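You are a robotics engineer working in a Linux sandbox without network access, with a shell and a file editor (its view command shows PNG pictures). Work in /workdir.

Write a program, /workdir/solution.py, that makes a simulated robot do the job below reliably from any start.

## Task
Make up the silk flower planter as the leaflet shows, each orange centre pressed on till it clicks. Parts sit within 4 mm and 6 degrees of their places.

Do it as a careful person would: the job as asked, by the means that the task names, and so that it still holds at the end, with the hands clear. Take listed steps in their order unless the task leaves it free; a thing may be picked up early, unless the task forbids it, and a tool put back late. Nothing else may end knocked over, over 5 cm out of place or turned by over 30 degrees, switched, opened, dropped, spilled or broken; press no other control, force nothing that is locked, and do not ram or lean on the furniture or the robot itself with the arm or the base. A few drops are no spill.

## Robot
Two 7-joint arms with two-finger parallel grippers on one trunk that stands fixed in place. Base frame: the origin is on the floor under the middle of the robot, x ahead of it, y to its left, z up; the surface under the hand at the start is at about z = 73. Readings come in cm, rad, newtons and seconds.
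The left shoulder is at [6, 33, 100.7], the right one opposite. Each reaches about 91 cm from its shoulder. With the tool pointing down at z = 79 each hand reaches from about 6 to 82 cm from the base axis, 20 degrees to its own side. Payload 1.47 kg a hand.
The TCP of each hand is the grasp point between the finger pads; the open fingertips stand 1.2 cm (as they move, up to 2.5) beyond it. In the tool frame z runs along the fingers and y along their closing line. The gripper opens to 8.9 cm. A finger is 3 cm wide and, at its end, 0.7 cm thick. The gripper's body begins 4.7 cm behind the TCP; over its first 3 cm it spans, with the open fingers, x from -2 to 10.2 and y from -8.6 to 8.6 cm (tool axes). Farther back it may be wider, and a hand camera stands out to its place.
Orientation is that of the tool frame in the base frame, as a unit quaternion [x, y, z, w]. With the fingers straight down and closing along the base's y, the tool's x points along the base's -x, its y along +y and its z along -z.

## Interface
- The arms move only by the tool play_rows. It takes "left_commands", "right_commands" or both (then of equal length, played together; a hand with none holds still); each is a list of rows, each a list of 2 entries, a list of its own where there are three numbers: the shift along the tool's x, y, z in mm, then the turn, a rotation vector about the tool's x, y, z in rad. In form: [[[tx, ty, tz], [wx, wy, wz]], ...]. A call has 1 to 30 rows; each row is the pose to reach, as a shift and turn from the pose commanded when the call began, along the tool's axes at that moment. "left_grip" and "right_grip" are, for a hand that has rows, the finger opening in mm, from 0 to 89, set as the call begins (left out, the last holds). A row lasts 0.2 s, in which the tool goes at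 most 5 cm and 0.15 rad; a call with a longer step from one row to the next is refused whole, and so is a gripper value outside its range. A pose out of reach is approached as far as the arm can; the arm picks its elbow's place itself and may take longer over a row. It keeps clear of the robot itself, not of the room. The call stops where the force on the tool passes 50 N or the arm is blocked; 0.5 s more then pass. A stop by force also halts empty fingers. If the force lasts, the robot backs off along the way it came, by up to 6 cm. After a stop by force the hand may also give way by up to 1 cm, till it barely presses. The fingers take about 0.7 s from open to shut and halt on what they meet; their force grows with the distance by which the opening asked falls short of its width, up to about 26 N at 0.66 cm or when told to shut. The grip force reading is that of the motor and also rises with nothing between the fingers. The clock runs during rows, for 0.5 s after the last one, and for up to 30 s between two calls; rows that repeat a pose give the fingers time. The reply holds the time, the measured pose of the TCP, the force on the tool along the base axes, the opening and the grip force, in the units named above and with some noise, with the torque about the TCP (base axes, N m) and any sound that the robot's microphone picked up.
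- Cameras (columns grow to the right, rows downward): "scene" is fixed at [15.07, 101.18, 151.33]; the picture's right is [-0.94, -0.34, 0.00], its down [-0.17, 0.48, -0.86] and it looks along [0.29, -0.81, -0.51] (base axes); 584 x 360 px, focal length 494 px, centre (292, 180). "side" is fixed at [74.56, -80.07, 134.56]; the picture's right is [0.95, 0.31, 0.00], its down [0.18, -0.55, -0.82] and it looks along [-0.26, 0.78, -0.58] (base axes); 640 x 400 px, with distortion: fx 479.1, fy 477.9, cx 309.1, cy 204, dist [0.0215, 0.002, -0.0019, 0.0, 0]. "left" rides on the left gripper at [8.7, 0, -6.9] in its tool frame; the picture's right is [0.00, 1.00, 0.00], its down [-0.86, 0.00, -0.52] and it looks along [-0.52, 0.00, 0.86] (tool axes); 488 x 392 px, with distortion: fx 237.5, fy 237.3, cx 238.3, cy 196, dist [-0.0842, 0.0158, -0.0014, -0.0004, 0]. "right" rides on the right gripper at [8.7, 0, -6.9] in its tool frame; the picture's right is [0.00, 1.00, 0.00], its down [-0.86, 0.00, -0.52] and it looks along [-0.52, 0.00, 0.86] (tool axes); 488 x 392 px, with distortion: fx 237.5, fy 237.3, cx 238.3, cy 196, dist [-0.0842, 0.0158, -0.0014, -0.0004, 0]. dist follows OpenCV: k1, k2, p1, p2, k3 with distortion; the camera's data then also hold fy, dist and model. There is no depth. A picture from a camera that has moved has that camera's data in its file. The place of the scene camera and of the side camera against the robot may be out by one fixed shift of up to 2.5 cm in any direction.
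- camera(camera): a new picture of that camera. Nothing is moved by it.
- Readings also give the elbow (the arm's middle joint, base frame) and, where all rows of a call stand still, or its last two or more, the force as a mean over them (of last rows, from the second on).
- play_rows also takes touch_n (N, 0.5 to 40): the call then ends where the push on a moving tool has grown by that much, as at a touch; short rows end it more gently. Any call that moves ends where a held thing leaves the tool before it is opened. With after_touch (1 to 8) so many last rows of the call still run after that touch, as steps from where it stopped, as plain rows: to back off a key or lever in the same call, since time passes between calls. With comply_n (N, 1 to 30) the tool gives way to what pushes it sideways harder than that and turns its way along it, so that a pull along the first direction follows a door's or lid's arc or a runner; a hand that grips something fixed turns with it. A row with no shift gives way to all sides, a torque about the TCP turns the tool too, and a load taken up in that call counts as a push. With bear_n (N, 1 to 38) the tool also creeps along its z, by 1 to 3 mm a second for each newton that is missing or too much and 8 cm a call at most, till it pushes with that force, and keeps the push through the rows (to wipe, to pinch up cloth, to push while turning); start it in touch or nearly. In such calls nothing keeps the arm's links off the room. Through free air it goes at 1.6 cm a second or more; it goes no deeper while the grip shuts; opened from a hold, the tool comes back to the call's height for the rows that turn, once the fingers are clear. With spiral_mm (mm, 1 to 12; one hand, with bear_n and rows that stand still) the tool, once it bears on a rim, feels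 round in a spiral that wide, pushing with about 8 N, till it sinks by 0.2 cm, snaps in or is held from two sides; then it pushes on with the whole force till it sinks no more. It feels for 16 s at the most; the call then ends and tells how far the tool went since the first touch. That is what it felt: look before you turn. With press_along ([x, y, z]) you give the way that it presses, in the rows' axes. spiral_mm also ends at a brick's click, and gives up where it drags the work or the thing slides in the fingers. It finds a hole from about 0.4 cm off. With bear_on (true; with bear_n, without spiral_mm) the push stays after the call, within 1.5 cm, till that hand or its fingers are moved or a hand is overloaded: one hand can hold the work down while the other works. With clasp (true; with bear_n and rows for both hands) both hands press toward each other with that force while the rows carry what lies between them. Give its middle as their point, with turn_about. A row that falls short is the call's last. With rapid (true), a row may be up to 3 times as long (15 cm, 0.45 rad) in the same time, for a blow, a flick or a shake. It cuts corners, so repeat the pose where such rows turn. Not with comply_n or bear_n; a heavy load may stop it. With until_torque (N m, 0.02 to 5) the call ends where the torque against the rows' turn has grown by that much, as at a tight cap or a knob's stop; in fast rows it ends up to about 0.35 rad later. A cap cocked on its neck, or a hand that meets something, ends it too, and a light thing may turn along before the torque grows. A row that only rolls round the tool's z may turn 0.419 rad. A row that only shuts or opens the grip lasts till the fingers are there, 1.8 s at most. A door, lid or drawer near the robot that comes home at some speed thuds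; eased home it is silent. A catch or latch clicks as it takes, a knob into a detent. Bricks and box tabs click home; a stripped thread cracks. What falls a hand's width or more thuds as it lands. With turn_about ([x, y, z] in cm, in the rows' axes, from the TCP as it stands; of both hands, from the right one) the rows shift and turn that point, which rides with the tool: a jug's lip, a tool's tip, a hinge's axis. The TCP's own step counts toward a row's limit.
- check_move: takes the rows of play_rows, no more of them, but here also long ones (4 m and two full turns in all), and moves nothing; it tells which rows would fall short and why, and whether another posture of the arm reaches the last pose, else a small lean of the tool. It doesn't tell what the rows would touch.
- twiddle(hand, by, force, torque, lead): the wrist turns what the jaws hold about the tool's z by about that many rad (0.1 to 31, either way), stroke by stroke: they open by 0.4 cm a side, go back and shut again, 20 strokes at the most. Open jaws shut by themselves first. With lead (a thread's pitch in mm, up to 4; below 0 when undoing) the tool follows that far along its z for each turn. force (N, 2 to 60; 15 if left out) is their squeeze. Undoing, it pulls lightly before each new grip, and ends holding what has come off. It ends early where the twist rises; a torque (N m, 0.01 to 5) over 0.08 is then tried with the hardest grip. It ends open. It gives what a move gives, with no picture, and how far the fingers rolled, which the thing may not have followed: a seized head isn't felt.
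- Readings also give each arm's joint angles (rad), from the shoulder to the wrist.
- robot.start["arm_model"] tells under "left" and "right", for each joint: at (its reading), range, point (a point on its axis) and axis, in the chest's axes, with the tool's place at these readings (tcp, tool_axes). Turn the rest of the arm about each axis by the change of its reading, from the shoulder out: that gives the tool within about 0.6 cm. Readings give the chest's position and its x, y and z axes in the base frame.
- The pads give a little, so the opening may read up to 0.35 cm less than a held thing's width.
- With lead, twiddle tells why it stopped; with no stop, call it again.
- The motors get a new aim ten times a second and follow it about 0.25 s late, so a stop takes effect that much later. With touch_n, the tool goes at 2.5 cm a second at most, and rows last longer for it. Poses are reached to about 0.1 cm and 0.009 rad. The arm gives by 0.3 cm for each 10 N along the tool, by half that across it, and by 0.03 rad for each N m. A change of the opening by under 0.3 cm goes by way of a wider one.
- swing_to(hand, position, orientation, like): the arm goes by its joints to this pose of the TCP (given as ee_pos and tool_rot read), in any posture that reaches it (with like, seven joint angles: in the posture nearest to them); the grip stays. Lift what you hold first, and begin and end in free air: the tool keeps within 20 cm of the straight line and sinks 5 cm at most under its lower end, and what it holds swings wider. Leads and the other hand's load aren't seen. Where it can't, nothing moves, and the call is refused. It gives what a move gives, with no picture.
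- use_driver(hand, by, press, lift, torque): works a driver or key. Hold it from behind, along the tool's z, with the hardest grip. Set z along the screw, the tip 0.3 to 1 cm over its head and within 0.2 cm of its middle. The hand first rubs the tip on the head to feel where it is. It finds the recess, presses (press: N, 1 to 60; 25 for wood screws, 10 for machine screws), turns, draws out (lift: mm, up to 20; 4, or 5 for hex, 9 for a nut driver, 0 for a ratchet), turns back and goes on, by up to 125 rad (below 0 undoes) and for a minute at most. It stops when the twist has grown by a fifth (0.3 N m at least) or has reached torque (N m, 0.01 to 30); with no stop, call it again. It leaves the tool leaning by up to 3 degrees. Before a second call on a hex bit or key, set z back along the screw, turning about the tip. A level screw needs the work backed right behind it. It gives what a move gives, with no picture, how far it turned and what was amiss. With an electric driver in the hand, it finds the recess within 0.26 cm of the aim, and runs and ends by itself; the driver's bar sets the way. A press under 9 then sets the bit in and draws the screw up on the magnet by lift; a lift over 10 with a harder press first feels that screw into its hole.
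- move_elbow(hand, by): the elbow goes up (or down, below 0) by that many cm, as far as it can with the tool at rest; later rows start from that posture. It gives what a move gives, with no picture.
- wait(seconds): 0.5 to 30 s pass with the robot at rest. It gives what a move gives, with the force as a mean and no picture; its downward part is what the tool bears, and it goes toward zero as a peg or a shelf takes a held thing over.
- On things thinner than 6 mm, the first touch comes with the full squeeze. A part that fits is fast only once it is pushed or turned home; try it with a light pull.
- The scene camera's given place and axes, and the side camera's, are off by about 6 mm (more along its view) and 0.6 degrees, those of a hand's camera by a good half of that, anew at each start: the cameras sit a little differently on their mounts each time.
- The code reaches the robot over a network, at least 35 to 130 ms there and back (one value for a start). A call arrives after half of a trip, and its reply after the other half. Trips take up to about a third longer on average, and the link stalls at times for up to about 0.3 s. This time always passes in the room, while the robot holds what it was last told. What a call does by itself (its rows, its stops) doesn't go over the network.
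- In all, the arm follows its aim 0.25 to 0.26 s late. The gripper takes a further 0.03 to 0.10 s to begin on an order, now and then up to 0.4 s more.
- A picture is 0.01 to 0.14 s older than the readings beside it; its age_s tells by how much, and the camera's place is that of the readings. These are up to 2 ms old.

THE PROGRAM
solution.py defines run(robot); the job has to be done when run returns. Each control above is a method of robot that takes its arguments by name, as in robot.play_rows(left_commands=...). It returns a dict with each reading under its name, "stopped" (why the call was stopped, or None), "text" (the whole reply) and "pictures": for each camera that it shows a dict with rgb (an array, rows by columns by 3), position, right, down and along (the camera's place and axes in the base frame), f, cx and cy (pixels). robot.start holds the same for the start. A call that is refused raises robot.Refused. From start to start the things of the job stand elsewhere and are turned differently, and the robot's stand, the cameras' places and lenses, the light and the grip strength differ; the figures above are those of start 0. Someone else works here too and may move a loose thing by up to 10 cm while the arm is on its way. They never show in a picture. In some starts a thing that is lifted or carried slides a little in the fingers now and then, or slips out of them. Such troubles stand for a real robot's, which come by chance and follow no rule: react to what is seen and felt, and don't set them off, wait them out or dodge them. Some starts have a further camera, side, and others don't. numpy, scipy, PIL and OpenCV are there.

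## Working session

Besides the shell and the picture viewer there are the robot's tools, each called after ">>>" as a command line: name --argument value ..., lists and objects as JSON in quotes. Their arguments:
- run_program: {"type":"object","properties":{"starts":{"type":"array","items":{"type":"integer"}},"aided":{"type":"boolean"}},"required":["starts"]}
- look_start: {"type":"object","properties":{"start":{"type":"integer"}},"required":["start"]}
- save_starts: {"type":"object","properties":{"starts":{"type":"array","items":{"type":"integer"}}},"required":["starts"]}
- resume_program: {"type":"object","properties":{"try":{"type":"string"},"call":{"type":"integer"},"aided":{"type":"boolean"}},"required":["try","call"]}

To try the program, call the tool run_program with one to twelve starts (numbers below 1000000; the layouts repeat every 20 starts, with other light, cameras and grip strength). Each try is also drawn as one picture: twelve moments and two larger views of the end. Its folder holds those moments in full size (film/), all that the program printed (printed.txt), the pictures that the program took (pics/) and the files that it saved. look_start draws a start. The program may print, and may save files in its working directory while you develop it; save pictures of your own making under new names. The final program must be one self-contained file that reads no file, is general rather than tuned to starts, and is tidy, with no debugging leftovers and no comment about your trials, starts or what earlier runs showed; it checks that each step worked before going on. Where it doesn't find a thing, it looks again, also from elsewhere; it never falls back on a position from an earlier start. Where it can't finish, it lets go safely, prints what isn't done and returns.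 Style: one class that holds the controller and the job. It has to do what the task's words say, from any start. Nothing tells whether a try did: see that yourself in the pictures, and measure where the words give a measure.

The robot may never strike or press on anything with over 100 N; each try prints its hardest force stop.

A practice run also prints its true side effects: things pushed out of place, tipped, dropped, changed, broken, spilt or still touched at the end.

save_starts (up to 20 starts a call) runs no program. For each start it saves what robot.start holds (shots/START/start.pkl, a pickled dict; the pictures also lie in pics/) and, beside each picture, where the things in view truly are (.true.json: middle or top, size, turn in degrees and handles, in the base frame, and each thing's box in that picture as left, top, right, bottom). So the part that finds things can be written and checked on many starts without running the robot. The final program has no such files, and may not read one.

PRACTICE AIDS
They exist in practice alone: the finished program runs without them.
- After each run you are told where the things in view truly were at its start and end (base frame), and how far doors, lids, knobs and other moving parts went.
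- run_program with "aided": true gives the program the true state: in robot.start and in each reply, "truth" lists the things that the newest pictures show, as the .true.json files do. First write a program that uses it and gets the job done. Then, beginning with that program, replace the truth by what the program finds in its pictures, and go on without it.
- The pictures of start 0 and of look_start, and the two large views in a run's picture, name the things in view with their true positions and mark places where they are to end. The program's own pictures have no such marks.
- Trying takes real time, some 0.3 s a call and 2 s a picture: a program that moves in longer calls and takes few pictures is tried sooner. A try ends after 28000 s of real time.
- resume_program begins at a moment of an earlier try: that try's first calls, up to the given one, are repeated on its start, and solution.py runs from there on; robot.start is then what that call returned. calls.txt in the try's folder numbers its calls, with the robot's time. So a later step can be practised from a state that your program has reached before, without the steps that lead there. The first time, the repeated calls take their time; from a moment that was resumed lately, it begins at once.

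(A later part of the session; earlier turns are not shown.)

```bash
cd /workdir; cat src/a_head* src/b_move*
```

```text
"""Makes up the silk flower planter: bow pick, stems, leaf pairs, calyxes, petal cups and centres.

Lengths are in cm and angles in degrees. A hand's pose is [x, y, z, yaw, pitch, roll]: at yaw 0
its camera is on the robot's side, and the pitch leans the fingers away from the camera. A part's
place is the middle of its foot, and its heights count from there.
"""
from collections import Counter
from itertools import product
from types import SimpleNamespace as Record

import cv2
import numpy as np
from scipy import ndimage
from scipy.optimize import least_squares, minimize
from scipy.spatial.transform import Rotation

UP = np.array([0.0, 0.0, 1.0])
SIDE = {"left": 1, "right": -1}
SHOULDER = {hand: np.array([6.0, 33.0 * side, 100.7]) for hand, side in SIDE.items()}
REST = {hand: np.array([34.0, 54.0 * side, 104.0, 55.0 * side, 0.0, 0.0]) for hand, side in SIDE.items()}
REST_JOINTS = (-0.64, -0.43, 0.0, 2.25, 0.0, 1.3, -2.83)  # the elbow up, and the last joint ready for a whole turn
NEAREST, REACH = 21.0, 64.0
CAMERA = np.array([8.7, 0.0, -6.9])
CAMERA_LEAN = 31.1
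FULL_OPENING = 8.9
GRIP_SHIFT = 0.09  # the shut fingers meet this far along the tool's y
PITCHES = (0, 8, -8, 16, -16, 24, -24, 31, -31)
FALLEN_PITCHES = (0, 15, -15, 25, -25, 35, -35, -45, -56)
RELEASE_PITCHES = (-67, 46)  # the ends of the range in which the hand can stand a part on the table

TABLE_Z = 73.0
MAP_ORIGIN = np.array([8.0, -66.0])
MAP_CELL = 0.25
MAP_SHAPE = (381, 529)
MARGINS = (0.25, 0.75, 1.25, 2.0)

# Middle hue, half its range and least saturation, in log chroma against the table's colour.
COLOURS = {
    "orange": (67, 9, 0.48), "yellow": (88, 12, 0.3), "green": (148, 42, 0.25),
    "purple": (280, 22, 0.45), "pink": (320, 21, 0.3), "red": (346, 22, 0.4),
}

# The planter's x runs from its front to its back, and its y to the left as seen from the front.
PLANTER_TOP = 4.7
HOLES = {"pink": (0.8, 8.8), "yellow": (0.8, 0.0), "purple": (0.8, -8.8), "bow": (-2.6, -4.4)}
FLOWERS = ("pink", "yellow", "purple")
STEM_TOP, STEM_SHOULDER = 14.5, 11.1
RACK_FLOOR, RACK_TOP, RACK_PITCH = 0.5, 2.45, 3.8
LEAFLET_SLOPE = 2.0


def revolved(*profile):
    """Corner points of a convex round body with this (radius, height) profile."""
    turn = np.linspace(0, 2 * np.pi, 24, endpoint=False)
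    return np.vstack([np.c_[r * np.cos(turn), r * np.sin(turn), np.full(24, z)] for r, z in profile])


def block(half_x, half_y, bottom, top):
    return np.array([(x, y, z) for x in (-half_x, half_x) for y in (-half_y, half_y) for z in (bottom, top)])


def wings(*corners):
    """Two convex pieces along x, made by mirroring these corners in x and y."""
    half = np.array([(x, side * y, z) for x, y, z in corners for side in (1, -1)])
    return [half, half * [-1, 1, 1]]


# In the leaflet's order. shape: the convex pieces that show in the part's colour; bulk: the room
# it takes; level: a height at which it is broad; width: what the fingers read on it; gap: how much
# wider they open; hold: the height that they grip, and low: that of their ends; seat: its foot's
# height over the table when in place, and drop: from how far above that it is let go.
KINDS = {
    "bow": Record(
        shape=[block(0.45, 0.71, 4.7, 5.47)] + wings((0.4, 0.5, 5.1), (0.4, 0.5, 5.35), (3.43, 0.81, 4.67), (3.43, 0.81, 5.76)),
        bulk=block(3.8, 0.85, 0, 5.7), level=5.2, width=1.6, gap=1.8, hold=5.0, low=4.2, seat=1.5, drop=0.0),
    "stem": Record(
        shape=[revolved((0.45, 0), (0.43, 9.55)), revolved((0.75, 5.1), (0.75, 5.5)), revolved((0.23, 9.5), (0.23, 13))],
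        bulk=revolved((0.55, 0), (0.55, 13)), level=8.0, width=0.85, gap=1.5, hold=8.8, low=7.7, seat=1.5, drop=0.0),
    "leaf": Record(
        shape=[revolved((0.84, 0), (0.84, 1.23))] + wings((0.8, 0.4, 0.15), (1.8, 1.22, 0.69), (3.0, 1.12, 1.12), (4.15, 0.1, 1.1)),
        bulk=np.vstack(wings((3.0, 1.2, 0), (3.0, 1.2, 1.4), (4.2, 0.2, 1.4))),
        level=0.8, width=1.8, gap=1.5, hold=0.9, low=0.15, seat=7.1, drop=0.35),
    "calyx": Record(
        shape=[revolved((1.0, 0), (1.45, 0.58), (1.48, 0.84))],
        bulk=revolved((1.65, 0), (1.65, 1.1)), level=0.7, width=3.25, gap=1.4, hold=0.8, low=0.15, seat=11.1, drop=0.0),
    "large": Record(
        shape=[revolved((1.21, 0), (2.44, 0.7), (2.73, 1.48), (2.75, 1.83))],
        bulk=revolved((2.9, 0), (2.9, 2.1)), level=1.4, width=5.75, gap=1.2, hold=1.5, low=0.3, seat=12.1, drop=0.0),
    "small": Record(
        shape=[revolved((1.2, 0), (1.59, 0.6), (1.87, 1.46), (1.89, 1.86))],
        bulk=revolved((2.05, 0), (2.05, 2.1)), level=1.4, width=4.05, gap=1.3, hold=1.6, low=0.9, seat=12.9, drop=0.5),
    "centre": Record(
        shape=[revolved((0.68, 0), (0.71, 1.97), (0.4, 2.47))],
        bulk=revolved((0.8, 0), (0.8, 2.6)), level=1.3, width=1.6, gap=1.6, hold=2.0, low=1.38, seat=13.8, drop=0.0),
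}
BOW_STICK = revolved((0.43, 0), (0.43, 4.7))
LENGTHS = {"bow": 7.0, "leaf": 8.3}
PICKS = ("bow", "stem")
SLIP_ONS = ("leaf", "calyx", "large", "small", "centre")
# The top of a hub: its height, and the radii between which the edge of its bore shows.
HUBS = {"leaf": (1.36, 0.3, 0.64), "calyx": (0.94, 0.1, 0.6), "large": (0.72, 0.1, 0.6), "small": (0.75, 0.1, 0.6)}
# The edge of a wing that a finger can push on: its height and its distance from the long axis.
WING_EDGES = {"bow": (5.7, 0.77), "leaf": (1.05, 1.15)}
WANTED = ([("bow", "red", 1), ("stem", "green", 3), ("leaf", "green", 3), ("calyx", "green", 3), ("centre", "orange", 3)]
          + [(kind, colour, 1) for kind in ("large", "small") for colour in FLOWERS])


def heading(yaw):
    """Level unit vector at this yaw."""
    angle = np.radians(yaw)
    return np.array([np.cos(angle), np.sin(angle), 0.0])


def spin(yaw):
    """Rotation about the vertical."""
    return np.column_stack([heading(yaw), heading(yaw + 90), UP])


def bearing(vector):
    return np.degrees(np.arctan2(vector[..., 1], vector[..., 0]))


def wrapped(angle, period=360):
    return (angle + period / 2) % period - period / 2


def ramp(value, width):
    """Rises from 0 to 1 over this width round zero."""
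    return np.clip(value / width + 0.5, 0, 1)


def tool_axes(angles):
    """The tool's axes for a [yaw, pitch, roll], or for a list of them."""
    return Rotation.from_euler("ZYX", np.multiply(angles, [1, -1, 1]), degrees=True).as_matrix() * [-1, 1, -1]


def tool_angles(axes):
    """The [yaw, pitch, roll] for the tool's axes, or for a list of them."""
    return Rotation.from_matrix(axes * [-1, 1, -1]).as_euler("ZYX", degrees=True) * [1, -1, 1]


def upright_pitch(axis):
    """The hand's pitch at which this axis, given in the tool's frame, points up."""
    return np.degrees(np.arctan2(-axis[..., 0], -axis[..., 2]))


def fingertip(opening):
    """How far the fingers' ends stand beyond the TCP."""
    return np.sqrt(5.5 ** 2 - (opening / 2 - 0.9) ** 2) - 2.974


def gripper_points(opening):
    """Points on the gripper's surface in the tool's frame, and which of them lie on the fingers."""
    def along(*corners):
        return [a + (b - a) * t for a, b in zip(np.array(corners), np.array(corners[1:]))
                for t in np.linspace(0, 1, int(np.linalg.norm(b - a) / 0.8) + 2)]

    def both_sides(outline, half_width):
        return [(x, side * (opening / 2 + y), fingertip(opening) + z)
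                for y, z in outline for side in (1, -1) for x in np.linspace(-half_width, half_width, 5)]

    fingers = both_sides(along((0, -3), (0, 0), (0.75, 0), (0.75, -1.3), (1.5, -1.4), (1.5, -3.0)), 1.5)
    rest = both_sides(along((1.5, -3.0), (2.4, -3.5), (5.0, -6.0), (5.0, -8.0)), 1.6)
    rest += [(x, y, z) for x, z in along((-3.75, -8), (-2.2, -3.8), (2.2, -3.8), (3.75, -8)) for y in np.linspace(-5.2, 5.2, 11)]
    rest += [(x, y, z) for x, z in along((4, -11), (7.4, -6.2), (10.9, -6.2), (10.9, -9.7)) for y in (-1.4, 0, 1.4)]
    rest += [(x, y, z) for x, z in along((-3.8, -7.7), (-5.8, -7.7), (-5.8, -12)) for y in (-2.4, -0.8, 0.8, 2.4)]
    rest += list(revolved((5.2, -11), (5.0, -16), (5.0, -21), (6.0, -26)))
    return np.array(fingers + rest), np.arange(len(fingers) + len(rest)) < len(fingers)


def cells(points):
    """Map indices of points in space."""
    index = np.rint((points[..., :2] - MAP_ORIGIN) / MAP_CELL).astype(int)
    return np.clip(index[..., 0], 0, MAP_SHAPE[0] - 1), np.clip(index[..., 1], 0, MAP_SHAPE[1] - 1)


def raised(pose, height):
    return pose + np.r_[0, 0, height, 0, 0, 0]


class PlanterMaker:
    """Drives the arms, reads the hand cameras and does the job."""

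    def __init__(self, robot):
        self.robot = robot
        self.reading = robot.start
        self.mounts = {hand: np.zeros(6) for hand in SIDE}
        self.offsets = {hand: np.zeros(3) for hand in SIDE}
        self.wood = {}
        self.table = TABLE_Z
        self.planter = self.rack = self.clutter = self.bare = None
        self.stains = {}
        self.parts = []
        self.shunned = {hand: [] for hand in SIDE}
        self.held = None
        self.heard = ""
        self.hand = "right"
        self.aim, self.pose = {}, {}
        for hand in SIDE:
            self.aim[hand] = at, axes = self.tool(hand)
            self.pose[hand] = np.r_[at, tool_angles(axes)]

    # ---------------------------------------------------------------- moving

    def tool(self, hand):
        """The measured place and axes of a hand's TCP."""
        return (np.array(self.reading[hand + "_ee_pos"]) - self.offsets[hand],
                Rotation.from_quat(self.reading[hand + "_tool_rot"]).as_matrix())

    def opening(self):
        return self.reading[self.hand + "_grip_width"]

    def rows(self, poses):
        at, axes = self.aim[self.hand]
        return [[(10 * (pose[:3] - at) @ axes).tolist(), Rotation.from_matrix(axes.T @ tool_axes(pose[3:])).as_rotvec().tolist()]
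                for pose in poses]

    def play(self, poses, opening=None, touch=None):
        """Takes the working hand through the poses, one a row. Returns False if it was stopped."""
        hand = self.hand
        while len(poses):
            count = 30 if np.ptp(np.vstack([self.pose[hand], poses[:30]])[:, 3:], axis=0).sum() < 160 else 20
            chunk, poses = poses[:count], poses[count:]
            order = {hand + "_commands": self.rows(chunk)}
            if opening is not None:
                order[hand + "_grip"] = 10 * float(opening)
            if touch:
                order["touch_n"] = touch
            self.reading = self.robot.play_rows(**order)
            self.heard += str(self.reading.get("heard") or "")
            at, axes = self.tool(hand)
            if self.reading["stopped"] or not poses.size and np.linalg.norm(at - chunk[-1][:3]) > 1.0:
                pose = self.nearest_on(np.vstack([self.pose[hand], chunk]), at, axes)
                on_course = np.linalg.norm(pose[:3] - at) < 0.4
                self.pose[hand] = pose if on_course else np.r_[at, pose[3:]]
                self.aim[hand] = (pose[:3], tool_axes(pose[3:])) if on_course else (at, axes)
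                return False
            self.pose[hand] = chunk[-1]
            self.aim[hand] = chunk[-1][:3], tool_axes(chunk[-1][3:])
        if not touch:
            self.trim_aim()
        return True

    def trim_aim(self):
        """Takes up some of the drift between the pose thought to be commanded and the readings."""
        (at, axes), (aim_at, aim_axes) = self.tool(self.hand), self.aim[self.hand]
        turn = Rotation.from_matrix(axes @ aim_axes.T).as_rotvec()
        self.aim[self.hand] = aim_at + 0.65 * (at - aim_at), Rotation.from_rotvec(0.3 * turn).as_matrix() @ aim_axes

    @staticmethod
    def nearest_on(course, at, axes):
        """The pose on a course of poses that is nearest to this place and these axes."""
        poses = np.vstack([np.linspace(a, b, 25) for a, b in zip(course, course[1:])])
        turned = np.linalg.norm(tool_axes(poses[:, 3:]) - axes, axis=(1, 2))
        return poses[np.argmin(np.linalg.norm(poses[:, :3] - at, axis=1) + 3 * turned)]

    def steps(self, corners, stride):
        """Rows from the hand's pose through these corners, easing off at the end."""
        poses = [self.pose[self.hand]]
        for corner in corners:
            change = corner - poses[-1]
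            count = np.ceil(max(np.linalg.norm(change[:3]) / stride, np.linalg.norm(change[3:]) / 7.5) - 1e-6)
            poses += list(np.linspace(poses[-1], corner, int(count) + 1)[1:])
        if len(poses) > 1 and stride > 0.5:
            poses.insert(-1, 0.25 * poses[-2] + 0.75 * poses[-1])
        return np.array(poses[1:] + poses[-1:])

    def slide(self, pose, stride=1.5, opening=None, touch=None):
        """Goes straight to a pose near by. Returns False if the hand was stopped."""
        return self.play(self.steps([pose], stride), opening, touch)

    def settle(self, pose):
        """Homes in on a pose in free air."""
        for _ in range(4):
            error = (self.tool(self.hand)[0] - pose[:3]) * [1, 1, 0.4]
            if np.linalg.norm(error) < 0.08 and np.allclose(self.pose[self.hand], pose):
                return
            self.slide(pose, 0.4)

    def set_fingers(self, opening):
        return self.play(np.array([self.pose[self.hand]] * (1 if opening == 0 else 3)), opening)

    def feasible(self, poses, then):
        """Asks the robot whether the working hand can go through these poses and then through some more."""
        rows = self.rows(np.vstack([poses[::-(len(poses) // 24 + 1)][::-1], *then]))
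        reply = self.robot.check_move(**{self.hand + "_commands": rows})
        return f"{self.hand} hand would fall short" not in reply

    def try_travel(self, goal, opening=None, then=()):
        """Goes to a pose through free air, over the obstacles once they are known. Returns False if it has no way."""
        corners = [goal] if self.clutter is None else self.route(goal, opening)
        poses = self.steps(corners, 3.0 if self.held else 4.0)
        if not corners or not self.feasible(poses, then):
            log('  NO WAY', self.hand, self.pose[self.hand].round(), goal.round(), len(corners))  #D
            self.shunned[self.hand].append(goal)
            return False
        poses = sabotage(self, poses)  #D
        if not self.play(poses, opening):
            self.set_fingers(None)
            self.check_hold()
            self.shunned[self.hand].append(goal)
            raise RuntimeError(f"the {self.hand} arm was stopped on its way")
        self.check_hold()
        return True

    def travel(self, goal, opening=None, then=()):
        if not self.try_travel(goal, opening, then):
            raise RuntimeError(f"the {self.hand} arm has no way to {goal[:3].round()}")

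    def swivelled(self):
        """Whether the working arm's elbow has wandered so far round that its joints may reach their ends."""
        return abs(self.reading[self.hand + "_joint angles"][2]) > 0.9

    def swing_home(self):
        """Lifts the working hand and swings the arm by its joints into its posture of rest."""
        hand, pose = self.hand, self.pose[self.hand]
        if pose[2] < 102:
            self.slide(raised(pose, 102 - pose[2]), 3.0)
        at, axes = REST[hand][:3], tool_axes(REST[hand][3:])
        self.reading = self.robot.swing_to(hand=hand, position=(at + self.offsets[hand]).tolist(),
                                           orientation=Rotation.from_matrix(axes).as_quat().tolist(), like=list(REST_JOINTS))
        at, axes = self.tool(hand) if self.reading["stopped"] else (at, axes)
        self.pose[hand], self.aim[hand] = np.r_[at, tool_angles(axes)], (at, axes)

    def park(self):
        """Takes the working hand to rest, if need be by way of a pose nearer to its shoulder."""
        hand, pose = self.hand, self.pose[self.hand]
        if not self.try_travel(REST[hand], FULL_OPENING):
            outward = heading(bearing(pose[:3] - SHOULDER[hand]))
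            self.try_travel(np.r_[(SHOULDER[hand] + 42 * outward)[:2], 104, pose[3], 0, 0])
            self.swing_home()
        elif self.swivelled():
            self.swing_home()

    def use(self, hand):
        """Makes this the working hand, in a good posture and with the other at rest out of its way."""
        if hand != self.hand or self.swivelled():
            self.park()
        self.hand = hand

    @staticmethod
    def stretch(hand, poses):
        """Distance from the shoulder to the wrist joint at each pose."""
        fingers = tool_axes(poses[..., 3:])[..., 2]
        span = SHOULDER[hand] - poses[..., :3] + 24.7 * fingers
        along = np.sum(span * fingers, axis=-1)
        return np.hypot(along, np.sqrt(np.sum(span * span, axis=-1) - along ** 2) - 7.6)

    @staticmethod
    def wound(hand, poses):
        """The poses with their yaws put into the one turn that the arm's last joint has."""
        outward = bearing(poses[:, :2] - SHOULDER[hand][:2])
        poses = poses.copy()
        poses[:, 3] = outward + SIDE[hand] * ((SIDE[hand] * (poses[:, 3] - outward)) % 360)
        return poses

    def within_reach(self, hand, poses):
        """Which poses suit the arm's length and last joint, keep off the arm at rest and have not failed before."""
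        stretch = self.stretch(hand, poses)
        outward = poses[:, :2] - SHOULDER[hand][:2]
        forearm = np.c_[outward, -0.9 * np.linalg.norm(outward, axis=1)]
        twist = bearing(np.einsum("ni,nij->nj", forearm, tool_axes(poses[:, 3:])))
        able = (stretch < REACH) & (stretch > NEAREST) & (abs(twist) < 165)
        for shunned in self.shunned[hand]:
            able &= np.linalg.norm((poses - shunned) * [1, 1, 0, 0.15, 0.15, 0.15], axis=1) > 2.5
        return able & (SIDE[hand] * poses[:, 1] > -np.interp(poses[:, 0], [30, 50], [16, 30]))
```

```bash
cd /workdir; cat src/c_see* src/d_survey*
```

```text
    # ---------------------------------------------------------------- pictures

    def photograph(self):
        """Takes a picture with the working hand's camera and frees it of distortion."""
        hand = self.hand
        picture = self.robot.camera(camera=hand)["pictures"][hand]
        lens = np.array([[picture["f"], 0, picture["cx"]],
                         [0, picture.get("fy", picture["f"]), picture["cy"]], [0, 0, 1.0]])
        rgb = np.asarray(picture["rgb"], np.float32)
        maps = cv2.initUndistortRectifyMap(lens, np.array(picture.get("dist", [0.0] * 5)), None, lens,
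                                           rgb.shape[1::-1], cv2.CV_32FC1)
        rgb = cv2.remap(cv2.GaussianBlur(rgb, (0, 0), 0.6), *maps, cv2.INTER_LINEAR)
        u, _, vt = np.linalg.svd(np.column_stack([picture["right"], picture["down"], picture["along"]]))
        view = Record(hand=hand, log=np.log(rgb + 6), lens=lens, given_axes=u @ vt, masks={},
                      given_origin=np.array(picture["position"], float))
        view.open = self.past_gripper(view, self.opening())
        self.mount(view, self.mounts[hand])
        return view

    def mount(self, view, correction):
        """Sets a picture's camera pose from the given one, the mount's error and the arm's offset."""
        view.origin = view.given_origin + view.given_axes @ correction[:3] - self.offsets[view.hand]
        view.axes = view.given_axes @ Rotation.from_rotvec(correction[3:]).as_matrix()

    @staticmethod
    def past_gripper(view, opening):
        """Mask of the pixels that the hand's own gripper leaves free."""
        cos, sin = np.cos(np.radians(CAMERA_LEAN)), np.sin(np.radians(CAMERA_LEAN))
        axes = np.array([[0, -cos, -sin], [1, 0, 0], [0, -sin, cos]])
        mask = np.ones(view.log.shape[:2], np.uint8)
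        tip, inner = fingertip(opening), opening / 2 - 0.15
        for side in (1, -1):
            for outline in (((0, 0.2), (1.1, 0.2), (1.9, -1.2), (1.9, -4.5), (0, -4.5)),
                            ((0, -3.0), (2.6, -3.0), (5.6, -6.0), (5.6, -8.0), (0, -8.0))):
                corners = np.array([(x, side * (inner + y), tip + z) for y, z in outline for x in (-1.7, 1.7)])
                pixels = (corners - CAMERA) @ axes @ view.lens.T
                cv2.fillConvexPoly(mask, cv2.convexHull((pixels[:, :2] / pixels[:, 2:]).astype(np.int32)), 0)
        mask[int(view.lens[1, 2] + 0.6 * view.lens[1, 1]):] = 0
        return mask.astype(np.float32)

    @staticmethod
    def project(view, points):
        pixels = (points - view.origin) @ view.axes @ view.lens.T
        return pixels[..., :2] / np.maximum(pixels[..., 2:], 1e-3)

    def sample(self, view, image, points):
        """Values of an image of this view at a two-dimensional array of points in space."""
        pixels = self.project(view, points).astype(np.float32)
        return cv2.remap(image, pixels[..., 0], pixels[..., 1], cv2.INTER_LINEAR)

    def balance(self, views):
        """Takes the commonest colour over the middle of the table as each camera's reference."""
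        x, y = np.mgrid[32:70:0.5, -45:45:0.5]
        points = np.dstack([x, y, np.full_like(x, self.table)])
        for hand in {view.hand for view in views}:
            log = np.vstack([self.sample(view, view.log, points)[self.sample(view, view.open, points) == 1]
                             for view in views if view.hand == hand])
            chroma = np.diff(log, axis=1)
            counts, *edges = np.histogram2d(*chroma.T, bins=150, range=[(-1, 0.5), (-1, 0.5)])
            peak = np.unravel_index(ndimage.gaussian_filter(counts, 2.5).argmax(), counts.shape)
            near = np.linalg.norm(chroma - [edges[0][peak[0]], edges[1][peak[1]]], axis=1) < 0.08
            self.wood[hand] = np.median(log[near], axis=0)

    def mask(self, view, colour):
        """How surely each pixel shows this colour, the table or the planter's moss."""
        if colour not in view.masks:
            log = view.log - self.wood[view.hand]
            a, b = log[..., 0] - log[..., 1], log[..., 1] - log[..., 2]
            hue, strength = np.degrees(np.arctan2(b, a)), np.hypot(a, b)
            if colour == "table":
                warmth = 0.6 * a + 0.8 * b
                mask = (abs(0.6 * b - 0.8 * a) < 0.07) & (warmth > -0.13) & (warmth < 0.25) & (log[..., 1] > -1.0)
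                mask = cv2.morphologyEx(mask.astype(np.uint8), cv2.MORPH_OPEN, np.ones((4, 4), np.uint8))
            elif colour == "moss":
                mask = (abs(wrapped(hue - 160)) < 30) & (strength > 0.16) & (strength < 0.38)
            else:
                middle, spread, least = COLOURS[colour]
                if colour == "green":
                    moss = cv2.morphologyEx(self.mask(view, "moss"), cv2.MORPH_OPEN, np.ones((4, 4), np.uint8))
                    least = least + 0.27 * cv2.dilate(moss, np.ones((5, 5), np.uint8))
                mask = ramp(strength - least, 0.25) * ramp(spread - abs(wrapped(hue - middle)), 6)
            view.masks[colour] = (mask * view.open).astype(np.float32)
        return view.masks[colour]

    def votes(self, views, colour, height):
        """For each cell of the map, in how many views the point at this height shows the colour."""
        total = np.zeros(MAP_SHAPE, np.float32)
        for view in views:
            corner = np.r_[MAP_ORIGIN, self.table + height] - view.origin
            if corner[2] < -2:
                plane = view.lens @ view.axes.T @ np.column_stack([(0, MAP_CELL, 0), (MAP_CELL, 0, 0), corner])
                total += cv2.warpPerspective(self.mask(view, colour), plane, MAP_SHAPE[::-1],
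                                             flags=cv2.INTER_LINEAR | cv2.WARP_INVERSE_MAP)
        return total

    def patches(self, views, colour, heights, least):
        """Map points of each patch that shows the colour at all these heights, and hardly ever the table."""
        showing = np.ones(MAP_SHAPE, bool)
        for height in heights:
            seen = self.votes(views, colour, height)
            showing &= (seen >= least) & (seen > 3 * self.votes(views, "table", height))
        labels, count = ndimage.label(showing, np.ones((3, 3)))
        return [np.argwhere(labels == label + 1) * MAP_CELL + MAP_ORIGIN for label in range(count)]

    def round_middle(self, view, guess, inner, outer, search):
        """Finds the middle of level concentric rings near the guess, and how unround they look."""
        turn = np.linspace(0, 2 * np.pi, 40, endpoint=False)
        rings = np.arange(inner, outer, 0.05)[:, None, None] * np.c_[np.cos(turn), np.sin(turn), 0 * turn]
        if self.sample(view, view.open, guess + rings).mean() < 0.93:
            return guess, np.inf

        def uneven(shift):
            values = self.sample(view, view.log, guess + np.r_[shift, 0] + rings)
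            return ((values - values.mean(1, keepdims=True)) / (values.std((0, 1)).mean() + 0.01)).ravel()

        steps = np.arange(-search, search + 0.01, 0.15)
        shift = np.array(min(((x, y) for x in steps for y in steps), key=lambda s: np.mean(uneven(s) ** 2)))
        for _ in range(5):
            slope = np.column_stack([uneven(shift + e) - uneven(shift - e) for e in 0.03 * np.eye(2)]) / 0.06
            shift -= np.clip(np.linalg.lstsq(slope, uneven(shift), rcond=None)[0], -0.1, 0.1)
        return guess + np.r_[shift, 0], np.mean(uneven(shift) ** 2)

    def window(self, part, view, colour, points, margin):
        """An enlarged cut-out of a colour's mask round these points of a part, or None if they are out of sight.

        What other parts show there in that colour counts as unknown, and what they may hide counts less.
        """
        pixels = self.project(view, points)
        if self.sample(view, view.open, points[None]).mean() < 0.35:
            return None
        distance = np.linalg.norm(points.mean(0) - view.origin)
        scale = view.lens[0, 0] / distance
        zoom = max(1.0, 22 / scale)
        low = pixels.min(0) - 1.3 * margin * scale
        size = np.minimum((np.ptp(pixels, axis=0) + 2.6 * margin * scale) * zoom, 900).astype(int)
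        shift = np.c_[zoom * np.eye(2), -zoom * low]
        seen, free = (cv2.warpAffine(image, shift, tuple(size)) for image in (self.mask(view, colour), view.open))
        window = Record(view=view, low=low, zoom=zoom, seen=seen, area=(scale * zoom) ** 2)
        nearer = [piece for other in self.others(part) for piece in self.pieces(other)
                  if np.linalg.norm(piece.mean(0) - view.origin) < distance - 1]
        known = 1 - seen * cv2.dilate(self.outline(window, self.lookalikes(part)), np.ones((7, 7), np.uint8))
        known *= 1 - 0.6 * (1 - seen) * self.outline(window, nearer)
        window.seen, window.free = seen * known, free * known
        window.gain = cv2.GaussianBlur(2 * window.seen - window.free, (0, 0), 2.0)
        return window

    def outline(self, window, pieces):
        """Draws convex pieces as they would show in the window."""
        view = window.view
        drawn = np.zeros(window.seen.shape, np.uint8)
        for piece in pieces:
            if (piece[0] - view.origin) @ view.axes[:, 2] > 4:
                pixels = np.clip((self.project(view, piece) - window.low) * window.zoom, -2000, 2000)
                cv2.fillConvexPoly(drawn, cv2.convexHull(np.rint(16 * pixels).astype(np.int32)), 1, shift=4)
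        return drawn

    def fit(self, part, views, posed, steps, margin):
        """Varies the arguments of posed, which gives a part's pieces, till they cover the part's colours.

        Returns the arguments and the overlap (0 to 1) in each view that has the part in sight.
        """
        start = np.zeros(len(steps))
        pieces, own = posed(start), len(KINDS[part.kind].shape)
        layers = [(part.colour, slice(own))] + [("green", slice(own, None))] * (len(pieces) > own)
        windows = [(self.window(part, view, colour, np.vstack(pieces[layer]), margin), layer)
                   for view in views for colour, layer in layers]
        windows = [(window, layer) for window, layer in windows if window]
        if not windows:
            return start, np.zeros(1)

        def misfit(values):
            moved = posed(values)
            cover = sum(np.vdot(self.outline(window, moved[layer]).astype(np.float32), window.gain) / window.area
                        for window, layer in windows)
            return 0.3 * values @ values / max(margin, 1) ** 2 - cover

        best = start
        for size in (1.0, -0.3):
            best = minimize(misfit, best, method="Nelder-Mead", options={
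                "initial_simplex": best + np.vstack([start, size * np.diag(steps)]),
                "xatol": 0.01, "fatol": 0.01, "maxfev": 30 * len(steps)}).x
        overlaps = []
        for window, layer in windows:
            drawn = self.outline(window, posed(best)[layer])
            around = window.seen * cv2.dilate(drawn, np.ones((23, 23), np.uint8))
            inside = drawn * window.free
            overlaps.append(np.minimum(around, inside).sum() / (np.maximum(around, inside).sum() + 0.1 * drawn.sum() + 1))
        return best, np.array(overlaps)

    def standing(self, part):
        """Whether a part stands upright on the table or in the rack."""
        return part.axes[2, 2] > 0.9999 and part.at[2] < self.table + RACK_FLOOR + 0.1

    def pieces(self, part, at=None, axes=None, whole=False):
        """The pieces of a part that can show, at its own place or at this one; the bow's stick only for the whole."""
        at, axes = (part.at, part.axes) if at is None else (at, axes)
        in_rack = self.standing(part) and part.at[2] > self.table + RACK_FLOOR / 2
        floor = self.table + (PLANTER_TOP if part.hole else RACK_TOP * in_rack)
        shape = KINDS[part.kind].shape + [BOW_STICK] * (whole and part.kind == "bow")
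        return [np.maximum(at + piece @ axes.T, [-np.inf, -np.inf, floor]) for piece in shape]

    def others(self, part=None):
        """The parts besides this one whose places are known."""
        return [other for other in self.parts
                if other is not part and not other.lost and not (self.held and other is self.held.part)]

    def lookalikes(self, part):
        """The pieces of the other parts that can show in this one's colour."""
        def hues(thing):
            return [COLOURS[thing.colour]] + [COLOURS["green"]] * (thing.kind == "bow")

        return [piece for other in self.others(part)
                if any(abs(a[0] - b[0]) < a[1] + b[1] for a, b in product(hues(part), hues(other)))
                for piece in self.pieces(other, whole=True)]

    def measure(self, part, views, margin=0.8, turn=0):
        """Fits a part's place, and its yaw if it has one, to the views. Returns the fitted copy."""
        long = part.kind in LENGTHS

        def pose(values):
            return part.at + [values[0], values[1], 0], spin(turn + 10 * values[2] if long else 0) @ part.axes

        best, overlaps = self.fit(part, views, lambda values: self.pieces(part, *pose(values)),
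                                  [margin / 3] * 2 + [0.5] * long, margin)
        at, axes = pose(best)
        return Record(**{**vars(part), "at": at, "axes": axes, "overlap": np.percentile(overlaps, 65)})

    def shows(self, part, view):
        """Whether the view has the part's colour where the part should be, as far as that is in sight."""
        piece = self.pieces(part)[0]
        points = (0.4 * piece.mean(0) + 0.6 * piece)[None]
        return self.sample(view, self.mask(view, part.colour), points).sum() >= 0.3 * self.sample(view, view.open, points).sum()

    # ---------------------------------------------------------------- the scene

    def hole(self, name, planter=None):
        planter = planter or self.planter
        return planter.at + spin(planter.yaw) @ np.r_[HOLES[name], PLANTER_TOP]

    def mossy(self, views):
        """The place, and the yaw across it, of each patch of moss that has the planter's size."""
        for points in sorted(self.patches(views, "moss", [PLANTER_TOP], max(0.5, len(views) / 6)), key=len, reverse=True):
            middle, sides, angle = cv2.minAreaRect(points.astype(np.float32))
            if abs(max(sides) - 23.5) < 3 and abs(min(sides) - 7) < 2:
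                yield np.r_[middle, self.table], angle if sides[0] < sides[1] else angle + 90

    def spot_planter(self, views):
        """Finds the planter by its moss and then, from nearer, its front by the bow's hole."""
        for at, across in self.mossy(views):
            views.append(self.shoot(at + [-12, 0, 27], 0, 0))
            ways = [Record(at=at, yaw=wrapped(across + turn)) for turn in (0, 180)]
            counts = [len(self.rings(views, way)) for way in ways]
            log('rings', counts)  #D
            if max(counts) > 2 and max(counts) > 1.5 * min(counts):
                return ways[np.argmax(counts)]
        return None

    def rings(self, views, planter, search=0.75):
        """Where the rings of the planter's empty holes show: (view, hole, pixel) for each."""
        found = []
        for view in views:
            for name in HOLES:
                middle, unround = self.round_middle(view, self.hole(name, planter), 0.6, 1.15, search)
                moss = self.sample(view, self.mask(view, "moss"), middle + revolved((1.3, 0), (0.7, 0)).reshape(2, -1, 3))
                if unround < 0.2 and moss[0].mean() > 0.5 > moss[1].mean():
                    found.append((view, name, self.project(view, middle)))
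        return found

    def calibrate(self, views):
        """Works out from the rings how each camera sits on its hand, and where the planter stands."""
        near = [view for view in views if np.linalg.norm(view.origin - self.planter.at) < 50]
        rings = self.rings(near, self.planter)
        if min(sum(view.hand == hand for view, _, _ in rings) for hand in SIDE) < 12:
            return False
        guess = self.planter

        def errors(values):
            self.mounts = {"left": values[:6], "right": values[6:12]}
            self.offsets = {"left": values[12:15], "right": -values[12:15]}
            self.planter = Record(at=guess.at + values[15:18], yaw=guess.yaw + values[18])
            for view in views:
                self.mount(view, self.mounts[view.hand])
            misses = [self.project(view, self.hole(name)) - pixel for view, name, pixel in rings]
            return np.r_[np.ravel(misses), 0.2 * values[:15]]

        errors(least_squares(errors, np.zeros(19), loss="soft_l1", f_scale=0.3).x)
        self.table = self.planter.at[2]
        self.aim = {hand: (at - self.offsets[hand], axes) for hand, (at, axes) in self.aim.items()}
        return True

    def skyline(self, views):
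        """Height map of what may stand on the table: it reaches up to where the table shows past it."""
        heights = np.zeros(MAP_SHAPE, np.float32)
        solid = np.ones(MAP_SHAPE, bool)
        for height in np.r_[0:3:0.5, 3:29:1.0]:
            heights[solid] = height
            solid &= self.votes(views, "table", height) < 1.2
        return heights

    def carve(self, views):
        """Maps the things that are not part of the job, and where they show the colours of its parts."""
        heights = self.skyline(views)
        seen = heights == 0
        beyond_edge = ndimage.maximum_filter1d(np.cumsum(seen, axis=0), 61, axis=1) == 0
        before_edge = ndimage.minimum_filter1d(np.cumsum(seen, axis=0), 5, axis=1) == 0
        before_edge &= ndimage.binary_dilation(beyond_edge, np.ones((3, 1)), iterations=24)
        known = self.widened(self.footprints(self.bulks()), 1.0) > 0
        heights[known | before_edge] = 0
        heights = cv2.morphologyEx(heights, cv2.MORPH_OPEN, np.ones((3, 3), np.uint8))
        boards = cv2.morphologyEx(np.sign(heights), cv2.MORPH_OPEN, np.ones((41, 101), np.uint8))
        boards = self.widened(boards, 1.0) > 0
        leaning = LEAFLET_SLOPE * (MAP_CELL * np.cumsum(boards, axis=0, dtype=np.float32) + 0.5)
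        self.clutter = np.where(boards, np.minimum(self.widened(heights, 1.0), leaning), heights)
        self.bare = (seen | known) & ~before_edge
        for colour in COLOURS:
            showing = np.max([self.votes(views, colour, height) for height in (0.5, 1.5, 3.0)], axis=0) > 2.5
            self.stains[colour] = self.widened(np.float32(showing & (self.clutter > 0)), 0.75) > 0

    def candidates(self, views, kind, colour):
        """Upright parts of a kind that the views show, the likeliest first."""
        form = KINDS[kind]
        foot = RACK_FLOOR if kind == "stem" else 0.0
        span = np.ptp(form.bulk[:, 0])
        heights = (4, 6, 8.5, 11.5) if kind == "stem" else [form.level]
        found = []
        for points in self.patches(views, colour, heights, min(1.5, len(views) / 2)):
            middle, sides, angle = cv2.minAreaRect(points.astype(np.float32))
            if not 0.6 * span - 1 < max(sides) < 1.3 * span + 1:
                continue
            at = np.r_[middle, self.table + foot]
            part = Record(kind=kind, colour=colour, at=at, axes=spin(angle + 90 * (sides[0] < sides[1])),
                          hole=None, lost=False, moves=0)
            heart, above = (at + revolved((0.3, height))[None] for height in (form.level, form.bulk[:, 2].max() + 3.5))
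            showing = [view for view in views if self.sample(view, self.mask(view, colour), heart).mean() > 0.3]
            taller = [view for view in showing if self.sample(view, self.mask(view, colour), above).mean() > 0.5]
            if len(showing) >= min(2, len(views)) and (kind not in ("large", "small") or len(taller) < 0.75 * len(showing)):
                showing.sort(key=lambda view: np.linalg.norm(view.origin - at))
                found.append(self.measure(part, showing[:6]))
        return sorted(found, key=lambda part: -part.overlap)

    def collect(self, views):
        """Takes the likeliest candidates as the job's parts. Returns whether all were found."""
        self.parts = []
        found = [(part, count) for kind, colour, count in WANTED for part in self.candidates(views, kind, colour)]
        for part, count in sorted(found, key=lambda entry: -entry[0].overlap):
            alike = sum((other.kind, other.colour) == (part.kind, part.colour) for other in self.parts)
            if part.overlap > 0.42 and alike < count and all(np.linalg.norm(other.at - part.at) > 2 for other in self.parts):
                self.parts.append(part)
        self.spot_rack(views)
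        log('parts', [(p.kind, p.colour[:3], p.at[:2].round(1).tolist(), round(float(p.overlap), 2)) for p in self.parts])  #D
        return len(self.parts) == sum(count for _, _, count in WANTED)

    def spot_rack(self, views):
        """The rack lies along the row of its stems and reaches on to its one empty hole."""
        feet = np.array([part.at for part in self.parts if part.kind == "stem"])
        if len(feet) == 3:
            middle = np.r_[feet.mean(0)[:2], self.table]
            row = RACK_PITCH * np.linalg.svd(feet - feet.mean(0))[2][0]
            unround = [min(self.round_middle(view, middle + end * 2 * row + RACK_TOP * UP, 0.2, 1.0, 0.3)[1] for view in views)
                       for end in (1, -1)]
            middle += row / 2 * np.sign(unround[1] - unround[0])
            self.rack = middle + block(2 * RACK_PITCH, 2.2, 0, RACK_TOP) @ spin(bearing(row)).T

    def shoot(self, camera, yaw, pitch):
        """Takes a picture from this place of the camera, or as near to it as the arm reaches."""
        self.use(self.hand)
        angles = (yaw * SIDE[self.hand], pitch, 0)
        pose = np.r_[camera - tool_axes(angles) @ CAMERA, angles]
        while self.stretch(self.hand, pose) > REACH - 1:
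            pose[:3] += 0.5 * heading(bearing(SHOULDER[self.hand] - pose[:3]))
        self.try_travel(pose, FULL_OPENING)
        return self.photograph()

    def survey(self):
        """Looks the table over with both hands: finds the planter, the parts and all that is in the way."""
        views = []
        for self.hand in ("right", "left"):
            self.swing_home()
        for x, y in ((34, 31), (34, 6), (42, -8), (44, 20), (24, 8)):
            views.append(self.shoot([x, y, 109], 20 * (y > 15), 0))
            if len(views) > 1:
                self.balance(views)
                self.planter = self.spot_planter(views)
                if self.planter:
                    break
        else:
            raise RuntimeError("the planter was not found")
        for again in (0, 1):
            for hand in ("right", "left") if again else SIDE:
                self.use(hand)
                views += self.sweep(again)
            self.balance(views)
            if self.calibrate(views) and self.collect(views):
                if again or all(part.overlap > (0.68 if part.kind in HUBS else 0.55) for part in self.parts):
                    self.carve(views)
                    return
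        raise RuntimeError("not all the parts were found")

    def sweep(self, again):
        """Pictures of the hand's half of the table from high up, then of the planter from all sides."""
        side = SIDE[self.hand]
        x, y, _ = self.planter.at
        high = [] if side > 0 and not again else [((34, 31 * side, 109), 20, 0), ((34, 6 * side, 109), 0, 0)]
        high += [((x - 12, 14 * side, 110), 90, 0), ((x - 16, 22 * side, 112), 180, -20),
                 ((x + 14, y + 38 * side, 114), 180, -28), ((x + 10, y + 16 * side, 114), 165, -28),
                 ((x - 2, y + 52 * side, 110), 270, 0)]
        views = [self.shoot(np.add(camera, [-5 * again, -5 * again * side, 0]), yaw, pitch) for camera, yaw, pitch in high]
        for distance, yaw, pitch, lean in ((27, 270, 0, 26), (24, 170, -22, 9), (27, 90, -10, 11), (29, 20, 16, 42), (21, 0, 0, 21)):
            ray = np.sin(np.radians(lean)) * heading(yaw * side) - np.cos(np.radians(lean)) * UP
            views.append(self.shoot(self.planter.at + PLANTER_TOP * UP - (distance + 3 * again) * ray, yaw, pitch))
        return views
```

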